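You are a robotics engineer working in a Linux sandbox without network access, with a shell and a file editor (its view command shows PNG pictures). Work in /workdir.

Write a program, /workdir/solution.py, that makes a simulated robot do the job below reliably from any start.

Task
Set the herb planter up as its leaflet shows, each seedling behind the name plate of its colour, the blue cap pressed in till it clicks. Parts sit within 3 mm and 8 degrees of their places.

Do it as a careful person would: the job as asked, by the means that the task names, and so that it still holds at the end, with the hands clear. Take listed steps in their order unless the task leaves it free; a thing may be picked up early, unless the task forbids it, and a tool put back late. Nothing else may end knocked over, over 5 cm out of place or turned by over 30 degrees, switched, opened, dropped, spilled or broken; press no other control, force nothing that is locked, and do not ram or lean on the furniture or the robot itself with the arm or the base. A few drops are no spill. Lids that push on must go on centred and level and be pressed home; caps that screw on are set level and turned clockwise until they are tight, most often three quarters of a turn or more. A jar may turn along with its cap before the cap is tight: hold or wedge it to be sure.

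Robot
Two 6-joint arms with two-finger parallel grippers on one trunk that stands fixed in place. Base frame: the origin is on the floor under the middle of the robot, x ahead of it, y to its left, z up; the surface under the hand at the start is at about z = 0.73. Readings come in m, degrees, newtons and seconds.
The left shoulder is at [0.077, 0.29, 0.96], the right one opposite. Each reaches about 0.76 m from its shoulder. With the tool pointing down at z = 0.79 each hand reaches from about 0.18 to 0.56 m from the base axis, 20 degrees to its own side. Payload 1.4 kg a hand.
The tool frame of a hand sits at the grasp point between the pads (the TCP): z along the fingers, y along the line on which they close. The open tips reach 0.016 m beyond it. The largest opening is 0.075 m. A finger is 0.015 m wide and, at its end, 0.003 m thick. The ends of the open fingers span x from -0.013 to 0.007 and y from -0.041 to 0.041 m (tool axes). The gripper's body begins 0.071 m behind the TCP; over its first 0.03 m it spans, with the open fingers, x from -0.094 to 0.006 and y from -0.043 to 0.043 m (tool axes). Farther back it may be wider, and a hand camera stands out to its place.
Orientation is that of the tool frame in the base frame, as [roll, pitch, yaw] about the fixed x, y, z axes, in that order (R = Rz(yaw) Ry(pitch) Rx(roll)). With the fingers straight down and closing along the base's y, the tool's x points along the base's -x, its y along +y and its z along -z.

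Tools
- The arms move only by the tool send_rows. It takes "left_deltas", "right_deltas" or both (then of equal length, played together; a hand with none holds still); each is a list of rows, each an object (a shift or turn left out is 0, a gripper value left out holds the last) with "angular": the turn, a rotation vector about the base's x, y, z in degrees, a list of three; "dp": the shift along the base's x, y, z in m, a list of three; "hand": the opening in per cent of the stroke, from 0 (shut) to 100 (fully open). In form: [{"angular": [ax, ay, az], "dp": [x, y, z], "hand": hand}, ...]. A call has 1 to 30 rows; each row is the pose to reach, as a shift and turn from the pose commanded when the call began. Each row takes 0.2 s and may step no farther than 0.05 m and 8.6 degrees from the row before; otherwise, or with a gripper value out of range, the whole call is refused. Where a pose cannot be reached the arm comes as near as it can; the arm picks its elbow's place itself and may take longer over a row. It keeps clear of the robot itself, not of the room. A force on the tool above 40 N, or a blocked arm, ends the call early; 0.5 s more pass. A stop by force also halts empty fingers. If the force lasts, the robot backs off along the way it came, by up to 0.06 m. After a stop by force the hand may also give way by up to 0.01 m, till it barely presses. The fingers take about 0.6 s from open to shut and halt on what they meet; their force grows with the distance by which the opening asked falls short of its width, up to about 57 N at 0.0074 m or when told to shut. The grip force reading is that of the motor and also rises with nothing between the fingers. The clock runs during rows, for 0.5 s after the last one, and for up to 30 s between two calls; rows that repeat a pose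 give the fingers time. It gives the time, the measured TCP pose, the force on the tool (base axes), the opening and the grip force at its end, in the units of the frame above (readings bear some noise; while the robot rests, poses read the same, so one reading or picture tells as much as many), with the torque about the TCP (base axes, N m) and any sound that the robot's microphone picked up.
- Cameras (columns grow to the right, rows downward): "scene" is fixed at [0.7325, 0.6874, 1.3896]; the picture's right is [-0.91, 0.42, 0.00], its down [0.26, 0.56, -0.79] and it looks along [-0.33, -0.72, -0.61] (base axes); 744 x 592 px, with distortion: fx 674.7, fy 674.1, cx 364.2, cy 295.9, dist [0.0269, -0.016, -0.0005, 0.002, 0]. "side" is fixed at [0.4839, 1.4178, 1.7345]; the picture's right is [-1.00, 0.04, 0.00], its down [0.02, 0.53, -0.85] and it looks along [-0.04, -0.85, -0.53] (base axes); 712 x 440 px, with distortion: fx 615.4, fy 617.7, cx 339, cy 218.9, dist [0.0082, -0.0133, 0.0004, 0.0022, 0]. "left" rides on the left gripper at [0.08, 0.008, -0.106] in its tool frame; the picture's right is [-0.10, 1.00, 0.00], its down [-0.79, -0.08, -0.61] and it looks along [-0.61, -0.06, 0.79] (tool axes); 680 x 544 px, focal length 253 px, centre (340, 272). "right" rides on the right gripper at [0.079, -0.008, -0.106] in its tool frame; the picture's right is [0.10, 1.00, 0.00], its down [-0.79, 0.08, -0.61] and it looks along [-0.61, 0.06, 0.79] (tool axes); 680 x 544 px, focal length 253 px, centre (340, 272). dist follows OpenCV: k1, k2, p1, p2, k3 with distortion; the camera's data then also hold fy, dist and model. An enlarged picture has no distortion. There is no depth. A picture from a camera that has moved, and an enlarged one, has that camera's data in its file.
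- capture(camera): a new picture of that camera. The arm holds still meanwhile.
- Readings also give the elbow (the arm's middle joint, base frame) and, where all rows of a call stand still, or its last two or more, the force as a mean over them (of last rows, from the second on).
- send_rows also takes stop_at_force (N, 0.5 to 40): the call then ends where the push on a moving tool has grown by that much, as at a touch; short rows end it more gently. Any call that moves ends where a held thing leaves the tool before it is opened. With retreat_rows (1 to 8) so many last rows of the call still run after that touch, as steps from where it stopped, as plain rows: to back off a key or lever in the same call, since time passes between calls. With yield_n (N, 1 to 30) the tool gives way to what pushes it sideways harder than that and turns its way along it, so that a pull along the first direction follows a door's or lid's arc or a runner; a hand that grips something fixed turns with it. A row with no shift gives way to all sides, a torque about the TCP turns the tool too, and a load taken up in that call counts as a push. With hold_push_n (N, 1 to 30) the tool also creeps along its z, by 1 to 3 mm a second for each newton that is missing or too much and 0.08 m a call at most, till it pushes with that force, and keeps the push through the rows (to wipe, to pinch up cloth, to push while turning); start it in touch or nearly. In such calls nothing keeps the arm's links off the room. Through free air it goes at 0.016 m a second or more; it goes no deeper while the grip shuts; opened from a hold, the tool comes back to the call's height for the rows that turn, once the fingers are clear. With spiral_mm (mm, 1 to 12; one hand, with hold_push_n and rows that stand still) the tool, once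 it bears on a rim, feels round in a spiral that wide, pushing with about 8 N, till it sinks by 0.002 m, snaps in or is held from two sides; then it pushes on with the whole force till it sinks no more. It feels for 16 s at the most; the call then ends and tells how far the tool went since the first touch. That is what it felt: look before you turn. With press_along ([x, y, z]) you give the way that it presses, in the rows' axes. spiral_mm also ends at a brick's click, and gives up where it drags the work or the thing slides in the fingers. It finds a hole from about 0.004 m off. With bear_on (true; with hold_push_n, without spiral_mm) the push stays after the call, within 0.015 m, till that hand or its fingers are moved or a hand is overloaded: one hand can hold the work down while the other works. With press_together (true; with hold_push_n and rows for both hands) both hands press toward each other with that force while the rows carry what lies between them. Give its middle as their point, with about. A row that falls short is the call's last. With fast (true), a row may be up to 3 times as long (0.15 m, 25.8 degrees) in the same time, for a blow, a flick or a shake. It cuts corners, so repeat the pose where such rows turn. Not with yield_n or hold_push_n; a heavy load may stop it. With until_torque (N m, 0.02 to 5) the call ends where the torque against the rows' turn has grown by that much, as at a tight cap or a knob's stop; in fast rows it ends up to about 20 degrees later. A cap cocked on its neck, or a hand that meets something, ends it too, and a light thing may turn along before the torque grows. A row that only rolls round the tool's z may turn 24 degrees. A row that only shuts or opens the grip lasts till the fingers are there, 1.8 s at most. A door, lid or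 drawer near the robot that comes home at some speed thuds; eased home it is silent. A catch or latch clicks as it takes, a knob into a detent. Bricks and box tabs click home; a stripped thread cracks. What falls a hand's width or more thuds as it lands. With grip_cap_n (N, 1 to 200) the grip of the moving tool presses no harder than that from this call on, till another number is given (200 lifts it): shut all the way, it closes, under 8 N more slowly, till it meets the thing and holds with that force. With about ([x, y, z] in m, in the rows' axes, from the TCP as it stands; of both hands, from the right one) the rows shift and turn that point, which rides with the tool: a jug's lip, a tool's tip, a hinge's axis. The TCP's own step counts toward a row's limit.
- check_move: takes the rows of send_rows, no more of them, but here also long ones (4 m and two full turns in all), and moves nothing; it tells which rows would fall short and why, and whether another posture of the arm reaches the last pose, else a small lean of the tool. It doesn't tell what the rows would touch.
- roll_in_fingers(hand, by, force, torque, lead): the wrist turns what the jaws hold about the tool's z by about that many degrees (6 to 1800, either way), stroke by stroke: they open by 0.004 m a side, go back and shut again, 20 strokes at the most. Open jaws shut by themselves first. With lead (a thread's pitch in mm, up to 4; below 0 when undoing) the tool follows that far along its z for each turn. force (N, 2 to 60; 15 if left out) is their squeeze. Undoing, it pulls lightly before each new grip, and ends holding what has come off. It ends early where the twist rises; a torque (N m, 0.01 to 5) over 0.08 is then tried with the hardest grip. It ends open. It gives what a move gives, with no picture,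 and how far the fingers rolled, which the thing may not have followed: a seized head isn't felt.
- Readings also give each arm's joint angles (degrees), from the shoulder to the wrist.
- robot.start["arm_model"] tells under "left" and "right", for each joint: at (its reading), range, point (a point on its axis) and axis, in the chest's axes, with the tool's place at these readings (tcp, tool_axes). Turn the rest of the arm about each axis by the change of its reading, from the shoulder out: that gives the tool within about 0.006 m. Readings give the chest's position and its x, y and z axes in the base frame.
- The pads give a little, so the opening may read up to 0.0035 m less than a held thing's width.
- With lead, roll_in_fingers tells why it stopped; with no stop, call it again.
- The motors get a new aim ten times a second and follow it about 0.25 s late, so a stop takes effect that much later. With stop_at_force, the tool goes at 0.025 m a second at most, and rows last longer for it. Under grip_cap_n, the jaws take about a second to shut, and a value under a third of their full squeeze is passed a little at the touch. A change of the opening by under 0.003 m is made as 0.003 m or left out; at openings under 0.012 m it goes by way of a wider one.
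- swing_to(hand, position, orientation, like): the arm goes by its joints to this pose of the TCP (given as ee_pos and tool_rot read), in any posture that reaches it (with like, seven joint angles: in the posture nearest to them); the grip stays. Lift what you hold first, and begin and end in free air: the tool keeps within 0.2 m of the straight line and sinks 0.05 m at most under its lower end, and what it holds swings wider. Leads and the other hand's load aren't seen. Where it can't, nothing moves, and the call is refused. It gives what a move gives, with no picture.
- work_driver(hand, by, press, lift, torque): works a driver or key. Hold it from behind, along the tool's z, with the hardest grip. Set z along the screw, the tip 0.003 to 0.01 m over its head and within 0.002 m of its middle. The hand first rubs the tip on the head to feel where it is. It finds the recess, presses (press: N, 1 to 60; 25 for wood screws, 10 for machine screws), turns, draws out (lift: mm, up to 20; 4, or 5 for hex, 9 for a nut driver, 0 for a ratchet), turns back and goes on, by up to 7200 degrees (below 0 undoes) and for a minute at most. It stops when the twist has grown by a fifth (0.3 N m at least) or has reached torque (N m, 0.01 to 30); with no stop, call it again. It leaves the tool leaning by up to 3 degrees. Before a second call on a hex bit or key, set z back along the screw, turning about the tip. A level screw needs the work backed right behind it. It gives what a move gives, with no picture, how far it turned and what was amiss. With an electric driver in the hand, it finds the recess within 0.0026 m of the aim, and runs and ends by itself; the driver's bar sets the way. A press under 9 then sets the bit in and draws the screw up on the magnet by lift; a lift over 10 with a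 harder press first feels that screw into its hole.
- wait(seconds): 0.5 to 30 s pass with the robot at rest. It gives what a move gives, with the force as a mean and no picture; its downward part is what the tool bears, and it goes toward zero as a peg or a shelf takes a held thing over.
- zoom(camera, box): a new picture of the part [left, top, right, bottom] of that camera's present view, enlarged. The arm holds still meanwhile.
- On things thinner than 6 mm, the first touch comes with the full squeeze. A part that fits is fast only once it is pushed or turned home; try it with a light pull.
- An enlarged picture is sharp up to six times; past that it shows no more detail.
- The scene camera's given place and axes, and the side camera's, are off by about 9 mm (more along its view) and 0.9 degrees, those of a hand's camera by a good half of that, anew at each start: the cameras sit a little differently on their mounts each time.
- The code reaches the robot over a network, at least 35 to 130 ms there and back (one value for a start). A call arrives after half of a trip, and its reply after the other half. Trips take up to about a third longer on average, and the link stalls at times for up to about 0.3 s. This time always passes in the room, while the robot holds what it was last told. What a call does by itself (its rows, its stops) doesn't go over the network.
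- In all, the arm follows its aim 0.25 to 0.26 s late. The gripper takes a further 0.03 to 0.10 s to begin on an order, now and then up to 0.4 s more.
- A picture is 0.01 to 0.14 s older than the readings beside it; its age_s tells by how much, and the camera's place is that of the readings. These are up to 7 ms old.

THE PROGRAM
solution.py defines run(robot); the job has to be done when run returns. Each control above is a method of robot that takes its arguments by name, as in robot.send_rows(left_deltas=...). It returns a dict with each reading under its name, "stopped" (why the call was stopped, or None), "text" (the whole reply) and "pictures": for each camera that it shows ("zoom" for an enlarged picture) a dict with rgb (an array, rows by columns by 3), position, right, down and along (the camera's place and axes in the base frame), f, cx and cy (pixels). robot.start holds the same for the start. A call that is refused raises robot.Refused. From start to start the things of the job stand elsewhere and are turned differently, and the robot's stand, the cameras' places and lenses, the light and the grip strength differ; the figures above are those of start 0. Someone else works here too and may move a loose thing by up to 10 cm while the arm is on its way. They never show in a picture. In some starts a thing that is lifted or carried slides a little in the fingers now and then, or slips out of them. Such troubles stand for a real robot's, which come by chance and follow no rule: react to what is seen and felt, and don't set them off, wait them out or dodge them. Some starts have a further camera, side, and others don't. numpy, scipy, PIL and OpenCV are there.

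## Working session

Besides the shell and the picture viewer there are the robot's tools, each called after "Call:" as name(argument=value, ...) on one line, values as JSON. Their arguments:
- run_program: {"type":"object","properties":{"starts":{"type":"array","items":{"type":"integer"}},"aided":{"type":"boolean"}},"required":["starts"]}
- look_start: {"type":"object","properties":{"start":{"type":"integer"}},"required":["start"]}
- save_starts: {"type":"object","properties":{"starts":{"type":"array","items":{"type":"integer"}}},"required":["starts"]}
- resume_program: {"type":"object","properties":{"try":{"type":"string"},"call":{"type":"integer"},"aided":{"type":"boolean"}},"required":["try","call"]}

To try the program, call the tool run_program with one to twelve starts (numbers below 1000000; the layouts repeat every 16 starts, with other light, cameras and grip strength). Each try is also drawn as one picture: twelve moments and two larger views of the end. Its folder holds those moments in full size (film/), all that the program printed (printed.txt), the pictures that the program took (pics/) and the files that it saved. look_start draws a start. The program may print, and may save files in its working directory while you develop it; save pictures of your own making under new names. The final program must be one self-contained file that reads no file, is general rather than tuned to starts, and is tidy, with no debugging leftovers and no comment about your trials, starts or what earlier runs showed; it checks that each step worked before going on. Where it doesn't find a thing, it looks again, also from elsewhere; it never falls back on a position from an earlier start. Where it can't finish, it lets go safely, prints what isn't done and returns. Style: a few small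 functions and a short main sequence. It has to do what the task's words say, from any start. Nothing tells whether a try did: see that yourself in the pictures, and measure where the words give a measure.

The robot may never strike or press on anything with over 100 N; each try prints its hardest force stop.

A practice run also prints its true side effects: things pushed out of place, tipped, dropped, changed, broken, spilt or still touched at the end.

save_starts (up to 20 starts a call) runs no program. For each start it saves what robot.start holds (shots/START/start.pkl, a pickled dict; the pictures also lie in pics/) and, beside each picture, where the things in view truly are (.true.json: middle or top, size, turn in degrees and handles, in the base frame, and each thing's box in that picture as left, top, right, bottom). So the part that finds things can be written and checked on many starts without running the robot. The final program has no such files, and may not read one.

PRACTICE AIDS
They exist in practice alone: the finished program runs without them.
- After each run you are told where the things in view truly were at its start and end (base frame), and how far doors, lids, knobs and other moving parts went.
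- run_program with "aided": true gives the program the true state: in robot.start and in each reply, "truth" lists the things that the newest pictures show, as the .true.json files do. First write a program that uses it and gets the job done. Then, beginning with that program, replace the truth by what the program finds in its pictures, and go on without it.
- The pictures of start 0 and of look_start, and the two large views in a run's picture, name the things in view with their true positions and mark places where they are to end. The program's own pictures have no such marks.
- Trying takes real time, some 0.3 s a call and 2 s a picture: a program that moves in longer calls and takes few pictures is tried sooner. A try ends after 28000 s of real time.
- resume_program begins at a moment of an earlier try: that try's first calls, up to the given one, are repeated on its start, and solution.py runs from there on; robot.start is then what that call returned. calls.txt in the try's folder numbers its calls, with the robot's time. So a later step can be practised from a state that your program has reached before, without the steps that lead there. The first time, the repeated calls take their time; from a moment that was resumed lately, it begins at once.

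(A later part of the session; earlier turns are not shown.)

```bash
cd /workdir; sed -n 254,335p runs/065_start285/log.txt | cut -c1-220; cat dev/devlog.py
```

```text
[79 1430s] moving [-0.4 -0.3 -0.2 -0.2  0.1 -0. ]
[80 1435s] placed [ 97. 104. 105. 102. 100.] [0.4 0.3 0.3 0.  0.2 0. ]
[80 1435s] --- call 642 basil seedling
[80 1436s] basil seedling left final width 32 depth 9 [-63.1 514.2  -5.8 145.6  -1.2   3.8] [-28.2 489.7  33.6 145.7   4.4  13.2]
[80 1436s] route 2 0 0.91 1039.55
[80 1439s] route 11 2 2.34 1036.20
[80 1443s] moving [ 0.  -0.6  0.2 -0.2 -0.2  0.2]
[80 1446s] register left False [30. 53. 27. 47. 24. 50.] [ 4.8 -5.1 -7.3  0.9  1.8 -2.4]
[80 1446s] register left True [ 89.  95.  90.  77.  84.  96. 107.] [15.3 23.4  0.2 -0.8  1.6  0.9]
[81 1446s] pick 2 0.77 [13.2 22.8 41.4  0.9  0.1 -1.3] [  1.1   1.2 -11.9   4.7  -0.5  -4.7]
[82 1450s] pick 2 0.97 [ 1.4  1.4 -3.1  0.6 -0.3  0.2] [  1.2   1.2 -13.3   4.6  -0.5  -4.6]
[82 1452s] moving [ 0.3 -0.7  0.7 -0.2 -0.1  0.1]
[83 1454s] pick 2 0.97 [-0.1  1.3 -3.8  0.2  0.4  0.2] [  1.2   1.5 -13.9   4.8  -0.4  -4.6]
[84 1459s] pick 2 0.99 [-0.9 -0.8  2.4 -0.2 -0.  -0.2] [  1.2   1.5 -13.4   4.8  -0.4  -4.7]
[84 1462s] held 30.90 0.99 [-0.  -1.1 -0.1 -0.3 -0.   0.2]
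[84 1465s] route 10 8 2.78 945.95
[84 1469s] moving [-0.4  0.3 -0.3  0.2 -0.1  0.5]
[84 1472s] moving [ 0.6 -0.5  0.6 -0.1 -0.1  0.1]
[85 1478s] hover [ -2.7 -10.5  23.   -0.1   0.6  -0.3] 1.04 [ 95. 105. 104.  97.  99.] [ 0.3 -1.  -0.7 -0.3 -0.2  0.2]
[86 1486s] hover [ 1.8  0.2 -1.2  0.  -0.2 -0.1] 1.05 [ 91. 102. 104.  97. 102.] [ 0.3 -1.  -0.8 -0.2 -0.2  0.1]
[86 1489s] lowering [ 0.4  0.1  5.2 -0.2 -0.4  0.4]
[86 1490s] lowering [-0.4 -0.5 -0.8 -0.1  0.2  0.4]
[86 1490s] lower 2.00 [-0.4 -0.5 -0.8 -0.1  0.2  0.4]
[87 1495s] before release [-0.3 -0.6  2.4  0.2  0.1 -0. ] [ 0.2 -1.  -0.5 -0.3  0.   0.2]
[87 1499s] moving [-0.4  0.2  0.   0.1  0.1 -0. ]
[88 1504s] placed [ 87. 104. 105.  91.  84.] [-0.3 -0.8 -0.1  0.1  0.1  0. ]
[88 1504s] --- call 700 thyme seedling
[88 1505s] thyme seedling right final width 32 depth 9 [ 33.3 319.8  -3.6 169.9   1.    1.3] [ 32.3 469.4  35.8 169.8   0.8   0.3]
[88 1511s] moving [ 1.1  0.7 -1.6  0.1 -0.1  0.1]
[89 1514s] pick 2 1.06 [-2.9  1.4 45.  -0.1  0.  -0.3] [-0.5 -2.8 -2.   0.3 -1.  -4.4]
[90 1518s] pick 2 1.06 [-0.1 -0.8 -0.2 -0.3  0.  -0.3] [-0.5 -3.1 -1.9  0.3 -1.  -4.3]
[90 1522s] held 31.40 1.08 [-0.1 -0.6 -0.1 -0.1  0.1  0.1]
[90 1529s] moving [-0.7 -0.1 -0.6 -0.   0.1 -0.1]
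[90 1533s] moving [ 0.3  0.1 -1.6  0.1  0.1  0.2]
[91 1540s] hover [-1.5 -1.  18.7 -0.1  0.3  0.3] 1.04 [ 90. 108. 102. 103. 105.] [ 0.1 -0.6 -0.6 -0.1 -0.3  0.1]
[91 1546s] moving [ 0.1  0.4 -0.2  0.1 -0.1  0.1]
[92 1552s] hover [ 0.6 -0.2 -2.4 -0.2 -0.2 -0.2] 1.05 [ 97. 108. 101. 106. 100.] [ 0.1 -0.7 -0.6  0.1 -0.4  0.1]
[92 1556s] lowering [ 0.3  0.1  1.5  0.   0.  -0.1]
[92 1556s] lower 6.00 [ 0.3  0.1  1.5  0.   0.  -0.1]
[92 1557s] moving [ 0.3  0.3 -0.3  0.1  0.1  0. ]
[93 1562s] before release [ 0.3  0.3  7.5  0.1  0.4 -0. ] [ 0.1 -0.6 -0.5 -0.1  0.   0.1]
[93 1565s] moving [-0.4  0.   0.3  0.   0.   0. ]
[94 1571s] placed [105. 105. 105. 103.  94.] [ 0.6  0.4  0.  -0.   0.1  0. ]
[94 1571s] --- call 750 chives seedling
[94 1572s] chives seedling right final width 32 depth 9 [ 19.2 312.7  -0.4 161.5  -0.6  -0.5] [ 33.3 504.7  39.  161.4   0.1   1.4]
[94 1575s] moving [ 1.1  0.7 -0.2  0.3 -0.2  0.4]
[94 1578s] refind chives seedling 0.16 0.24 [ 0.2 -4.7  0.  -0.  -0.   0. ]
[94 1578s] help False
[94 1583s] refind chives seedling 0.10 0.15 [ 1.3 -3.7 -0.  -0.  -0.   0. ]
[95 1584s] pick 5 0.13 [-5.4 -0.2 51.7 -0.2  0.2  0.4] [-0.5 -3.6 -0.7  0.3 -1.2 -4.6]
[95 1584s] TROUBLE the chives seedling is not where it was
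[95 1592s] moving [ 0.4  1.1  0.   0.2 -0.2  0.5]
[95 1596s] refind chives seedling 0.13 0.21 [  9.6 -20.1   0.   -0.   -0.   -0. ]
[95 1596s] lost chives seedling 0.28
[95 1596s] refind chives seedling 0.62 0.53 [-1.9 -4.7 -8.6  5.9  0.7  1.1]
[95 1596s] seat chives seedling 0.16
[95 1598s] find chives seedling 4 0.84 0.39@380,-232 0.39@387,-246 0.45@387,-258 0.43@387,-258 0.31@387,-231 0.54@852,239 0.42@849,207 0.31@811,222
[96 1611s] refind chives seedling 0.51 0.76 [  2.1  -3.6 -17.2  -1.3  -2.6  -0.2]
[96 1611s] seat chives seedling nan
[96 1613s] find chives seedling 4 0.84 0.60@385,-237 0.59@386,-226 0.63@386,-239 0.56@387,-258 0.49@380,-245 0.50@388,-247 0.25@848,205 0.55@391,-258
[97 1621s] moving [ 1.4  0.1  0.1 -0.1 -0.3  0.3]
[97 1622s] moving [ 1.2  0.8  0.2  0.2 -0.3  0. ]
[97 1626s] refind chives seedling 0.62 0.74 [-0.5 -3.8 -7.6  7.9  1.   0.9]
[97 1627s] seat chives seedling 0.19
[97 1628s] find chives seedling 4 0.84 0.54@378,-228 0.48@382,-240 0.49@392,-259 0.54@379,-228 0.53@381,-236 0.53@377,-228 0.43@388,-259 0.33@835,232
[98 1629s] --- call 789 chives seedling
[98 1629s] TROUBLE the chives seedling is not to be seen
[98 1637s] moving [-0.2 -0.2 -0.3  0.   0.   0. ]
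[98 1639s] moving [-0.7  0.3 -0.6  0.1  0.1  0.2]
[98 1643s] refind chives seedling 0.58 0.51 [ 0.2 -3.5 -7.1  8.  -1.1 -0.3]
[98 1643s] seat chives seedling 0.15
[98 1644s] find chives seedling 4 0.84 0.45@380,-232 0.38@388,-246 0.45@388,-258 0.44@388,-258 0.44@391,-231 0.42@849,207 0.55@851,240 0.37@383,-240
[99 1657s] refind chives seedling 0.42 0.42 [ -0.9  -3.4 -16.5  -0.1  -0.1  -1.3]
[99 1657s] seat chives seedling 0.18
[99 1659s] find chives seedling 4 0.84 0.52@384,-244 0.43@387,-240 0.46@384,-226 0.35@380,-244 0.50@393,-259 0.50@388,-249 0.54@385,-257 0.25@848,205
[100 1667s] moving [ 0.8 -0.4 -0.1 -0.2 -0.2  0.3]
[100 1669s] moving [ 1.  -0.2  0.2  0.1 -0.2 -0.1]
[100 1674s] refind chives seedling 0.54 0.72 [-0.6 -3.6 -8.6  8.3  0.6 -0.8]
[100 1674s] seat chives seedling 0.18
[100 1675s] find chives seedling 4 0.84 0.54@378,-229 0.46@383,-239 0.49@392,-259 0.53@378,-229 0.52@381,-236 0.55@378,-229 0.45@456,10 0.41@848,226
[101 1676s] --- call 819 chives seedling
[101 1676s] TROUBLE the chives seedling is not to be seen
import sys,numpy as np,cv2,time
np.set_printoptions(suppress=True,precision=1,linewidth=200)
_N=[0]; _F=[None]; T0=time.time()
def fmt(v): return f'{v:.2f}' if isinstance(v,(float,np.floating)) else str(v)
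def log(*a,quiet=False):
    if quiet: return
    if _F[0] is None: _F[0]=open('log.txt','w')
    print(f'[{_N[0]} {time.time()-T0:.0f}s]',*map(fmt,a),file=_F[0],flush=True)
def brief(r):
    keep=[l for l in r['text'].split('\n') if not any(k in l for k in ('_ee_pos','_tool_rot','joint angles','_elbow','chest','_torque','clock','finger_gap','grasp_force','wrist_force','mean force','joints allow','stops so far'))]
    return ' | '.join(keep)[:300]
def odd(r,options):
    if 'hold_push_n' not in options and (r['stopped'] or brief(r)): log('  !',r['stopped'],brief(r),[k for k in r if 'sound' in k])
def snap(arm,views):
    import dbg
    _N[0]+=1; versus(arm)
    cv2.imwrite(f'o{_N[0]:03d}.jpg',montage([dbg.draw(v,arm.things,others=arm.things) for v in views]))
def montage(ims):
    ims=[cv2.copyMakeBorder(i[:544,:700],0,max(0,544-i.shape[0]),0,max(0,700-i.shape[1]),0) for i in ims]
    if len(ims)>4: ims=ims[1:]
    if len(ims)==3: ims.append(ims[0]*0)
    return np.hstack(ims) if len(ims)<3 else np.vstack([np.hstack(ims[:2]),np.hstack(ims[2:4])])
import pickle
_TRUTH=[]
def versus(arm):
    T=[t for l in _TRUTH[-6:] for t in (l if isinstance(l,list) else l.get('things',[]))][::-1]; out={}
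    for b in arm.things:
        c=b.world[:3,3]+b.world[:3,:3]@((b.shape.lo+b.shape.hi)/2); key=b.name.split()[0] if 'cup' in b.name else b.name.replace(' plate',' name plate')
        m=[t for t in T if key in t['name'] and np.linalg.norm(np.array(t['centre'])*1000-c)<20]
        if m: out[b.name]=(c,np.array(m[0]['centre'])*1000,m[0].get('tilt'))
    if out:
        with open('versus.pkl','ab') as f: pickle.dump((_N[0],arm.name,getattr(arm,'held',None) and arm.held.name,arm.mover.world,out),f)
    _TRUTH.clear()
class Counting:
    def __init__(self,robot,n=0): self._r,self.n,self.start,self.Refused=robot,n,robot.start,robot.Refused
    def __getattr__(self,k):
        f=getattr(self._r,k)
        def g(**kw):
            self.n+=1; r=f(**kw)
            if r.get('truth'): _TRUTH.append(r['truth'])
            return r
        return g
def _shared():
    import p1_shapes as p
    return {k:getattr(p,k) for k in 'TROUGH LID RACK PLATE STAND CUP POT CAP STICK'.split()}
def checkpoint(job,name):
    r=job.arms[0].robot; sh={id(v):k for k,v in _shared().items()}; sh[id(r)]='robot'
    if getattr(checkpoint,'n',None)==r.n: return
    checkpoint.n=r.n
    class P(pickle.Pickler):
        def persistent_id(self,o): return sh.get(id(o))
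    for e in job.eyes: e.goal=None; e.wide.pyramid=[]; e.wide.soft=None; e.wide.rgb=None
    with open(f'cp{r.n}.pkl','wb') as f: P(f).dump(job)
    log('--- call',r.n,name)
def restore(path,robot):
    sh=_shared(); sh['robot']=robot
    class U(pickle.Unpickler):
        def persistent_load(self,k): return sh[k]
    return U(open(path,'rb')).load()
```

View /workdir/runs/065_start285/o081.jpg

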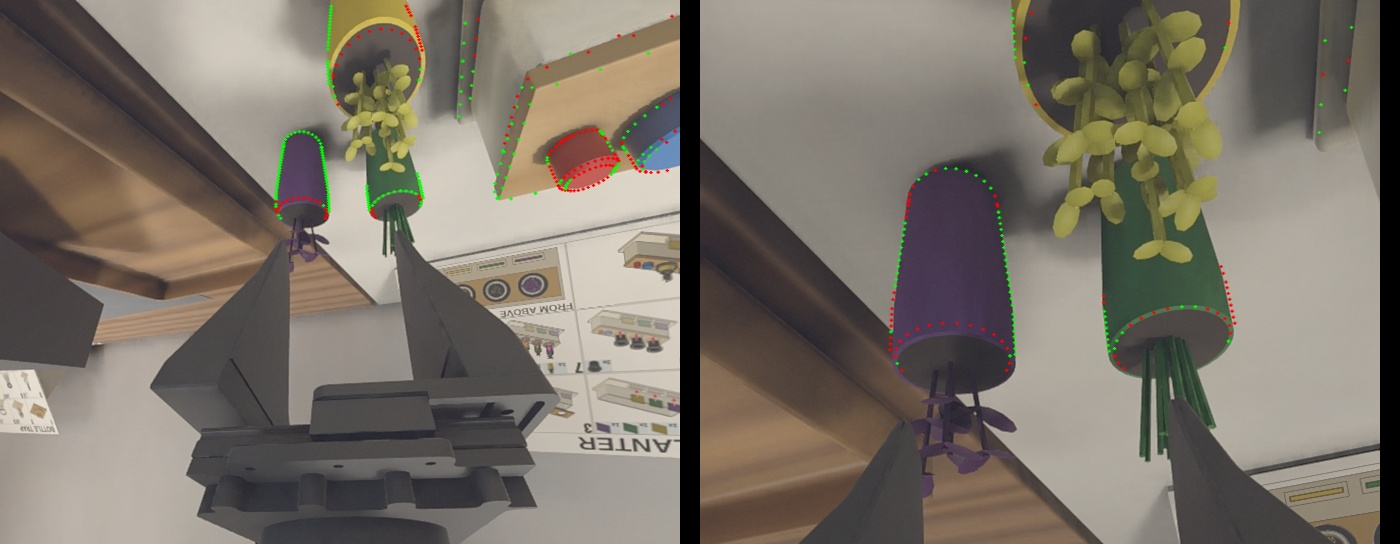

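View /workdir/runs/065_start285/o089.jpg

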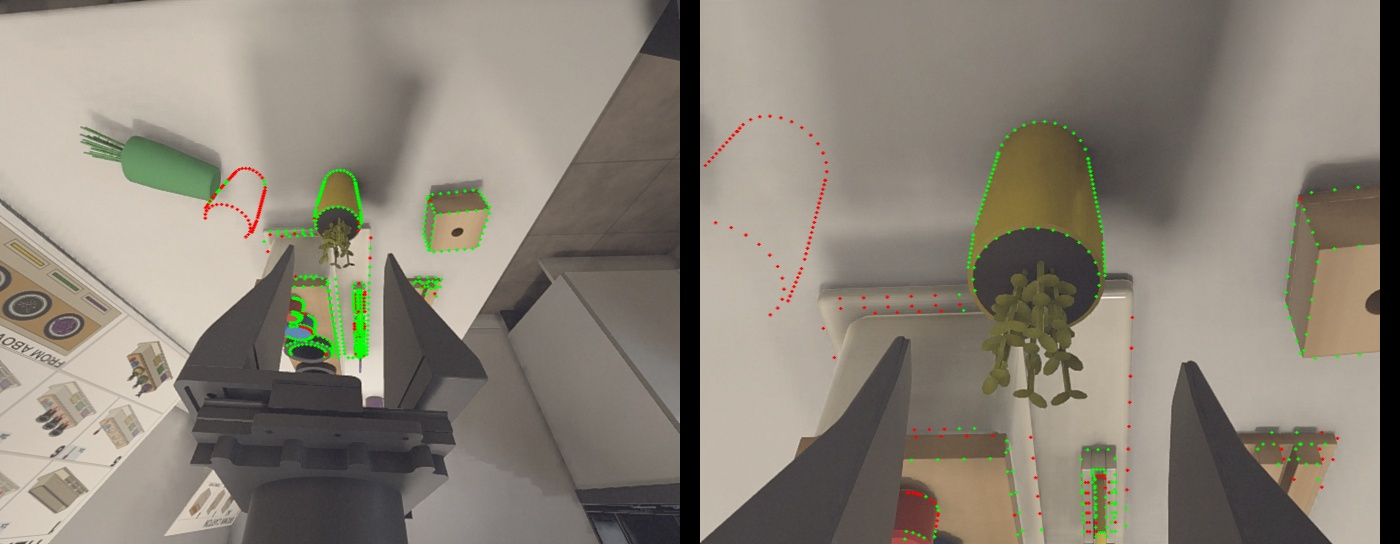

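```bash
cd /workdir; python3 -c "
import cv2,numpy as np
ims=[cv2.imread(f'runs/065_start285/o{n:03d}.jpg') for n in (82,83,84)]
print([i.shape for i in ims])
im=np.vstack([cv2.resize(i,None,fx=.7,fy=.7) for i in ims]); cv2.imwrite('tmp/v.png',im)"; sed -n 640,672p runs/065_start285/calls.txt | cut -c1-200; ls runs/065_start285/pics | tail -5; ls runs/065_start285/pics | wc -l
```

```text
[(544, 1400, 3), (544, 1400, 3), (544, 1400, 3)]
640 704.0 s zoom
641 704.1 s zoom
642 704.2 s zoom
643 709.2 s send_rows
644 714.3 s send_rows
645 715.4 s wait
646 716.4 s wait
647 716.5 s capture
648 716.6 s zoom
649 719.9 s send_rows
650 721.0 s wait
651 721.0 s capture
652 721.1 s zoom
653 723.5 s send_rows
654 724.6 s wait
655 725.7 s wait
656 725.8 s capture
657 725.9 s zoom
658 728.3 s send_rows
659 729.4 s wait
660 729.5 s capture
661 729.7 s zoom
662 732.7 s send_rows
663 733.8 s wait
664 733.8 s zoom
665 735.6 s send_rows
666 739.9 s send_rows
667 741.0 s wait
668 742.0 s wait
669 742.1 s capture
670 743.6 s wait
671 744.7 s wait
672 744.8 s capture
994_zoom.png
997_zoom.json
997_zoom.png
998_zoom.json
998_zoom.png
1266
```

View /workdir/tmp/v.png

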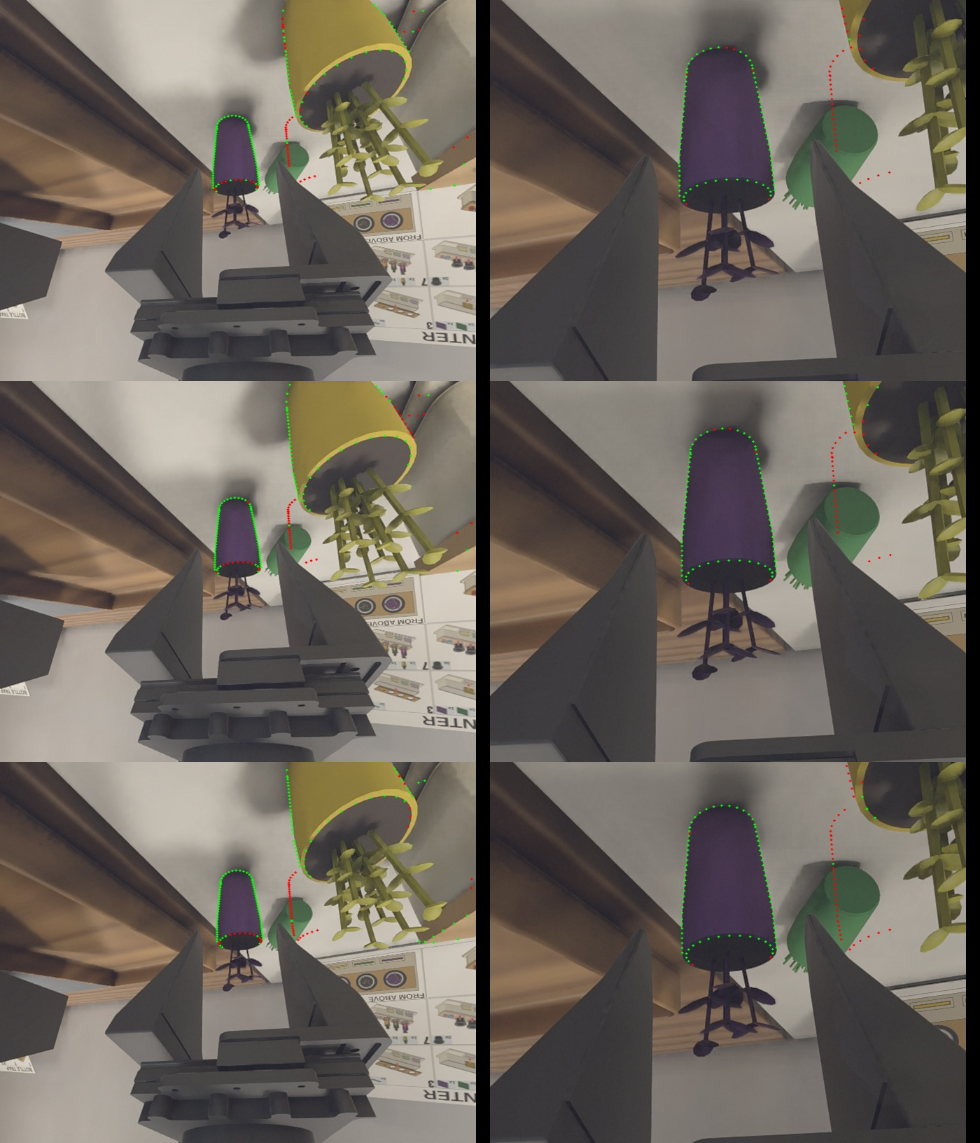

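```bash
cd /workdir; cat dev/p1_shapes.py
```

```text
import itertools
from contextlib import contextmanager

import cv2
import numpy as np
from scipy.spatial.transform import Rotation

# ---------------------------------------------------------------- geometry (mm and degrees)

TABLE = 730.0


def pose(p=(0, 0, 0), R=np.eye(3)):
    T = np.eye(4)
    T[:3, :3], T[:3, 3] = R, p
    return T


def turn(*v):
    """Rotation matrix of a rotation vector."""
    return cv2.Rodrigues(np.radians(np.array(v, float)))[0]


def angles(R):
    """Rotation vector of a rotation matrix."""
    return Rotation.from_matrix(R[:3, :3]).as_rotvec(degrees=True)


def twist(x):
    return pose(x[:3], turn(*x[3:]))


def untwist(T):
    return np.r_[T[:3, 3], angles(T)]


def inv(T):
    return pose(-T[:3, :3].T @ T[:3, 3], T[:3, :3].T)


def put(T, P):
    return P @ T[:3, :3].T + T[:3, 3]


def raised(T, dz):
    return pose((0, 0, dz)) @ T


def norm(v):
    return np.linalg.norm(v, axis=-1)


def grid(*axes):
    return np.array(list(itertools.product(*axes)), float)


def box_dist(P, lo, hi):
    q = np.maximum(np.array(lo, float) - P, P - np.array(hi, float))
    deepest = np.maximum(np.maximum(q[..., 0], q[..., 1]), q[..., 2])
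    return norm(np.maximum(q, 0)) + np.minimum(deepest, 0)


def line(a, b, n):
    """n edge samples, each a point and its direction."""
    a, b = np.array(a, float), np.array(b, float)
    return np.hstack([a + (np.arange(n)[:, None] + .5) / n * (b - a), np.tile((b - a) / norm(b - a), (n, 1))])


def ring(r, z, x=0, n=28):
    a = np.arange(n) * 2 * np.pi / n
    return np.stack([x + r * np.cos(a), r * np.sin(a), z + 0 * a, -np.sin(a), np.cos(a), 0 * a], 1)


def rectangle(x0, x1, y0, y1, z, nx, ny, cut):
    return np.vstack([line((x0 + cut, y, z), (x1 - cut, y, z), nx) for y in (y0, y1)]
                     + [line((x, y0 + cut, z), (x, y1 - cut, z), ny) for x in (x0, x1)])


def box_edges(lo, hi, n):
    return np.vstack([rectangle(lo[0], hi[0], lo[1], hi[1], z, n[0], n[1], .5) for z in (lo[2], hi[2])]
                     + [line((x, y, lo[2]), (x, y, hi[2]), n[2]) for x in (lo[0], hi[0]) for y in (lo[1], hi[1])])


def box_skin(lo, hi, step):
    P = grid(*[np.linspace(a, b, int(np.ceil((b - a) / step)) + 1) for a, b in zip(lo, hi)])
    return P[box_dist(P, lo, hi) > -1e-6]


# ---------------------------------------------------------------- the shapes of the kit
# A shape has bounds (lo, hi), a distance function, the edges seen from an eye and skin points.

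CUP_X, CAP_X, STICK_X, SLOT_Y = (-92, -28, 36), 86, 116, -54
FLOOR_Z, SLOT_Z, RIM_Z, LID_Z = 8, 18, 62, (7.8, 16)


class Block:
    def __init__(self, lo, hi, samples=(10, 4, 6)):
        self.lo, self.hi = np.array(lo, float), np.array(hi, float)
        self.lines, self.skin = box_edges(lo, hi, samples), box_skin(lo, hi, 8)
        self.painted = grid(*[np.linspace(a, b, 7)[1:-1] for a, b in zip(lo[:2], hi[:2])], hi[2:])

    def dist(self, P):
        return box_dist(P, self.lo, self.hi)

    def edges(self, eye):
        return self.lines


class Lid(Block):
    HOLES = [(x, 21) for x in CUP_X] + [(CAP_X, 10.25), (STICK_X, 4.45)]

    def __init__(self):
        super().__init__((-135, -29, LID_Z[0]), (135, 29, LID_Z[1]), (26, 8, 2))
        self.lines = np.vstack([self.lines] + [ring(r, z, x, 24) for x, r in self.HOLES for z in LID_Z])
        top = grid(np.arange(-131, 132, 9), (-25, -13, 0, 13, 25), [LID_Z[1]])
        self.painted = top[self.dist(top - (0, 0, 4)) < -2]

    def dist(self, P):
        holes = [r - np.hypot(P[..., 0] - x, P[..., 1]) for x, r in self.HOLES]
        return np.max([super().dist(P)] + holes, 0)


class Rack(Block):
    def __init__(self):
        super().__init__((-110, -20, 0), (110, 20, 16))
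        self.lines = np.vstack([box_edges((-110, -20, 0), (110, 20, 6), (12, 4, 1))]
                               + [box_edges((-110, y, 6), (110, y + 9.2, 16), (12, 2, 2)) for y in (-11.9, 2.7)])
        self.painted = np.vstack([grid(range(-100, 101, 10), (-y, y), [z]) for y, z in ((7, 16), (16, 6))])

    def dist(self, P):
        folded = np.concatenate([np.abs(P[..., :2]), P[..., 2:]], -1)
        return np.minimum(box_dist(P, (-110, -20, 0), (110, 20, 6)), box_dist(folded, (-110, 2.7, 0), (110, 11.9, 16)))


class Trough:
    """Its origin lies under the middle of the tub; x runs to the right and y to the back."""
    lo, hi = np.array([-140., -66, 0]), np.array([140., 38, RIM_Z])
    sharp = np.vstack([rectangle(-135, 135, -28, 28, FLOOR_Z, 20, 6, 6)]
                      + [rectangle(x - 26.6, x + 26.6, SLOT_Y - 6.8, SLOT_Y + 6.8, FLOOR_Z, 5, 3, .7) for x in CUP_X]
                      + [rectangle(x + s * 22.6, x + s * 26.6, SLOT_Y - 2.6, SLOT_Y + 2.6, SLOT_Z, 1, 4, 0)
                         for x in CUP_X for s in (-1, 1)])
    rounded = [(1.8, rectangle(-133, 133, -26.3, 26.3, RIM_Z - 1.8, 22, 10, 5)),
               (1.6, rectangle(-138.2, 138.2, -64.4, 36.5, FLOOR_Z - 1.6, 20, 12, 3)),
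               (2, np.vstack([line((x, y, 12), (x, y, 57), 6) for x in (-132.3, 132.3) for y in (-25.5, 25.5)])),
               (.8, np.vstack([line((x - 21, SLOT_Y + y, SLOT_Z - .8), (x + 21, SLOT_Y + y, SLOT_Z - .8), 6)
                               for x in CUP_X for y in (-6, -3.4, 3.4, 6)]))]
    painted = np.vstack([grid(range(-120, 121, 20), (-28, -24.5, 24.5, 28), (25, 48)),
                         grid(range(-120, 121, 20), (-38, 0), [FLOOR_Z])])

    def dist(self, P):
        tub = np.maximum(box_dist(P, (-132.8, -25.8, 0), (132.8, 25.8, RIM_Z - 2.3)) - 2,
                         -box_dist(P, (-131.5, -24.8, FLOOR_Z), (131.5, 24.8, 200)))
        Q = P - (0, SLOT_Y, 0)
        Q[..., 0] -= CUP_X[1] + 64 * np.clip(np.round((Q[..., 0] - CUP_X[1]) / 64), -1, 1)
        slots = np.maximum(box_dist(Q, (-26.6, -6.6, 0), (26.6, 6.6, SLOT_Z - .2)),
                           -box_dist(Q, (-22.6, -2.7, FLOOR_Z), (22.6, 2.7, 200)))
        return np.min([tub, slots, box_dist(P, (-138, -64, 2), (138, 36, FLOOR_Z - 2)) - 2], 0)

    def edges(self, eye):
        found = [self.sharp]
        for radius, cores in self.rounded:
            side = np.cross(cores[:, 3:], eye - cores[:, :3])
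            side = np.pad(radius * side / norm(side)[:, None], ((0, 0), (0, 3)))
            found += [cores + side, cores - side]
        return np.vstack(found)


class Lathe:
    """A round part, from its profile of (radius, height) and the rings that show as edges."""

    def __init__(self, profile, rings, bore=None, plant=None, painted_from=0):
        self.profile, self.bore, self.plant = np.array(profile, float), bore, plant
        r, self.top = self.profile[:, 0].max(), profile[-1][1]
        self.lo, self.hi = np.array([-r, -r, 0]), np.array([r, r, plant or self.top])
        self.lines = np.vstack([ring(*c) for c in rings])
        heights = np.linspace(0, self.top, int(self.top / 5) + 2)
        self.skin = np.vstack([ring(self.radius(z), z, n=14)[:, :3] for z in heights]
                              + [ring(r / 2, self.top, n=6)[:, :3]] * (not plant))
        self.painted = self.skin[self.skin[:, 2] >= painted_from]

    def radius(self, z):
        return np.interp(z, self.profile[:, 1], self.profile[:, 0])

    def dist(self, P):
        r, z = np.hypot(P[..., 0], P[..., 1]), P[..., 2]
        d = np.maximum(r - self.radius(z), np.maximum(-z, z - self.top))
        if self.bore:
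            d = np.maximum(d, np.minimum(self.bore - r, z - 3))
        if self.plant:
            d = np.minimum(d, np.maximum(r - 13, np.maximum(self.top - z, z - self.plant)))
        return d

    def edges(self, eye):
        found, bearing = [self.lines], np.arctan2(eye[1], eye[0])
        for (r0, z0), (r1, z1) in zip(self.profile, self.profile[1:]):
            if z1 - z0 > 3:
                half = np.arccos(np.clip((r0 + (r1 - r0) / (z1 - z0) * (eye[2] - z0)) / max(norm(eye[:2]), 1), -1, 1))
                found += [line((r0 * np.cos(a), r0 * np.sin(a), z0), (r1 * np.cos(a), r1 * np.sin(a), z1),
                               int((z1 - z0) / 2.5) + 2) for a in (bearing - half, bearing + half)]
        return np.vstack(found)


# A finger's sections: where along the tool, how far back it reaches and how thick it is.
FINGER = [(15.5, -4, 3), (8, -11, 3.7), (0, -19, 5.1), (-10, -30, 6.9), (-20, -41, 10), (-32, -54, 15), (-45, -67, 21),
          (-57, -80, 25)]


class Hand:
    """Fingers, gripper body and wrist in the tool frame, at a given opening."""
    lo, hi = np.array([-100., -65, -190]), np.array([10., 65, 16])

    bulk = np.vstack([grid(np.linspace(-94, 7, 9), np.linspace(-45, 45, 8), [-68]),
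                      *[rectangle(-94, 7, -45, 45, z, 16, 14, 0)[:, :3] for z in (-68, -84, -100)],
                      line((7, 0, -115), (70, 0, -115), 10)[:, :3],
                      put(pose((87, 0, -116), turn(0, -37.6, 0)), box_skin((-12, -20, -12), (12, 20, 12), 7)),
                      *[ring(36, z, -44, 10)[:, :3] for z in (-125, -160, -200)]])

    def __init__(self, gap):
        self.half = gap / 2
        self.fingers = np.array([(x, s * (self.half + y), z) for s in (-1, 1) for z, back, thick in FINGER
                                 for x in np.linspace(back, 7, 3 + int(-back / 18)) for y in (0, thick)])
        self.skin = np.vstack([self.fingers, self.bulk])

    def dist(self, P):
        x, y, z = P[..., 0], np.abs(P[..., 1]) - self.half, P[..., 2]
        finger = np.max([x - 6.5, np.interp(z, (-65, -45, -20, 0, 13), (-94, -46.4, -28.8, -15.9, -4.2)) - x,
                         -y, y - np.interp(z, (-55, -14, 13), (24.8, 7.6, 2.7)), z - 13.1, -75 - z], 0)
        wrist = np.maximum(np.hypot(x + 44, P[..., 1]) - 31, np.abs(z + 140) - 50)
        return np.min([finger, wrist, box_dist(P, (-94, -46, -100), (7, 46, -61))], 0)

    def edges(self, eye):
        found = []
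        for s in (-1, 1):
            outer = [(6.5, s * (self.half + t), z) for t, z in ((0, 13.1), (2.7, 13.1), (7.55, -14), (21, -46))]
            inner = [(x, s * self.half, z) for x, z in ((6.5, 13.1), (-4.2, 13.1), (-15.9, 0), (-28.8, -20))]
            found += [line(a, b, int(norm(np.subtract(a, b)) / 2.2) + 1)
                      for path in (outer, inner) for a, b in zip(path, path[1:])]
        return np.vstack(found)


TROUGH, LID, RACK = Trough(), Lid(), Rack()
PLATE = Block((-22, -2, 0), (22, 2, 36), (10, 4, 8))
STAND = Block((-20, -20, 0), (20, 20, 28), (6, 6, 5))
CUP = Lathe([(16.2, 0), (19, 20), (19.3, 36.3), (25.5, 36.31), (25.5, 44)],
            [(16.2, 0), (25.5, 36.3), (25.5, 44), (18.9, 44)], bore=17.5)
POT = Lathe([(13, 0), (16.25, 39), (16.25, 54)], [(13, 0), (14.9, 54)], plant=85)
CAP = Lathe([(9.3, 0), (9.9, 1.5), (9.9, 8), (13.4, 8.01), (13.4, 18.8), (12.3, 20)],
            [(9.3, 0), (13.4, 8), (13.4, 18.8), (12.3, 20)])
STICK = Lathe([(4, 0), (4, 53.8), (8, 53.81), (8, 66.5), (6.5, 68)], [(8, 53.8), (8, 66.5), (6.5, 68)],
              painted_from=54)
```

```bash
cd /workdir; grep -n "  ! \|TROUBLE" runs/065_start279/log.txt | cut -c1-330; cat runs/065_start279/printed.txt; cat tmp/t_hit.py
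```

```text
The planter is set up.
import sys; sys.path.insert(0,'/workdir/dev')
from p6_job import *
import devlog
job=devlog.restore(sys.argv[1],None)
part=job.kit[sys.argv[2]]
print([ (a.name,a.lack,np.median(a.radial_offsets) if a.radial_offsets else None, a.offset) for a in job.arms])
goal=facing(part.home, part, part.world)
rests=job.rests(part)
arm,grip,G,stop,G_end=next_move(part,goal,[T for T,_ in rests],job.arms,job.bodies(),0)
print(arm.name,grip.width,arm.stance(part.world@G),(part.world@G)[:3,3])
hand=Hand(grip.opening)
for dz in (0,18,30,40,45):
    T=raised(part.world@G,dz)
    bodies=job.bodies()
    c=clearances(puts(T[None],hand.bulk),bodies)[0]
    f=clearances(puts(T[None],hand.fingers),bodies)[0]
    names=['table']+[b.name or 'wall' for b in bodies]
    print(dz,{n:round(float(v),1) for n,v in zip(names,c) if v<24},{n:round(float(v),1) for n,v in zip(names,f) if v<24})
for b in job.things: print(b.name,b.world[:3,3])
```

```bash
cd /workdir; grep -n -i "force\|stop" runs/065_start279/log.txt runs/065_start279/calls.txt | cut -c1-250 | head; grep -n "" runs/065_start279/log.txt | grep -v "moving\|register" | cut -c1-170 | sed -n 1,20p; python3 tmp/t_hit.py runs/065_start285/cp642.pkl "basil seedling"
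```

```text
3:[0 31s] find lid 1 1.04 1.04@638,-80
4:[0 38s] find rack 1 0.95 0.95@312,45
5:[0 39s] find cap 1 0.98 0.98@374,-263
6:[0 40s] find dipstick 1 0.91 0.91@290,-118
7:[0 41s] find dipstick block 1 1.05 1.05@288,-118
8:[0 42s] find cup 1 1 1.06 1.06@477,283
9:[0 161s] find trough 4 1.43 1.43@461,9
10:[0 163s] find cup 2 4 1.07 1.07@571,174
11:[0 165s] find cup 3 4 1.04 1.04@476,210
12:[0 167s] find basil seedling 4 1.05 1.05@493,-220
13:[0 169s] find chives seedling 4 1.06 1.06@578,-162
14:[0 170s] find thyme seedling 4 1.07 1.07@402,-170
15:[0 170s] find basil plate 4 0.99 0.99@336,-5
16:[0 171s] find chives plate 4 0.99 0.99@313,143
17:[0 171s] find thyme plate 4 1.02 1.02@325,69
18:[1 174s] --- call 18 chives plate
19:[1 174s] chives plate left final width 4 depth 10 [-37.6 326.  -23.  179.6  -0.4  44.2] [-41.4 460.9 -21.  179.6  -0.4  49.5]
21:[2 194s] pick 2 1.01 [ 5.1  3.2 45.4 -0.3 -0.  -1. ] [ 0.5  2.1 -2.4  0.4  0.2 -0. ]
22:[3 200s] pick 2 0.98 [-0.7  0.6 -0.9  0.   0.1 -0.2] [ 0.7  2.8 -2.6  0.5  0.3  0. ]
23:[3 204s] held 3.00 1.00 [ 0.1 -0.   0.1  0.  -0.  -0. ]
[('left', 0, np.float64(11.668581321165988), array([-1.1, 11.6, -4.8,  3.5, -1. , -7.4])), ('right', np.float64(4.146004116691927), np.float64(-2.0730020583459634), array([-1. , -1.7, -2.1,  0.5, -1.6, -5.1]))]
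left 32 [-63.1 514.2  -5.8 145.6  -1.2   3.8] [ 313.  -215.   783.9]
0 {'thyme seedling': 23.6} {'basil seedling': 11.8, 'chives seedling': 5.3, 'thyme seedling': 18.2}
18 {} {'basil seedling': 11.8, 'chives seedling': 8.1, 'thyme seedling': 23.1}
30 {} {'basil seedling': 13.0, 'chives seedling': 9.9}
40 {} {'basil seedling': 15.1, 'chives seedling': 11.1}
45 {} {'basil seedling': 15.1, 'chives seedling': 11.5}
lid [473.5 -40.2 784.6]
rack [421.2  83.6 730. ]
cap [ 412.2 -100.3  794.2]
dipstick [ 390.4 -120.4  749.1]
dipstick block [272.6 -48.1 730. ]
cup 1 [539.   24.2 765.2]
trough [473.6 -39.7 730. ]
cup 2 [493.8 -20.9 765.1]
cup 3 [448.3 -65.2 765.1]
basil seedling [ 314.9 -218.2  730. ]
chives seedling [ 366.1 -195.   730. ]
thyme seedling [ 317.3 -137.8  730. ]
basil plate [501.1  63.7 737.8]
chives plate [455.2  18.2 738. ]
thyme plate [409.3 -25.6 737.8]
```

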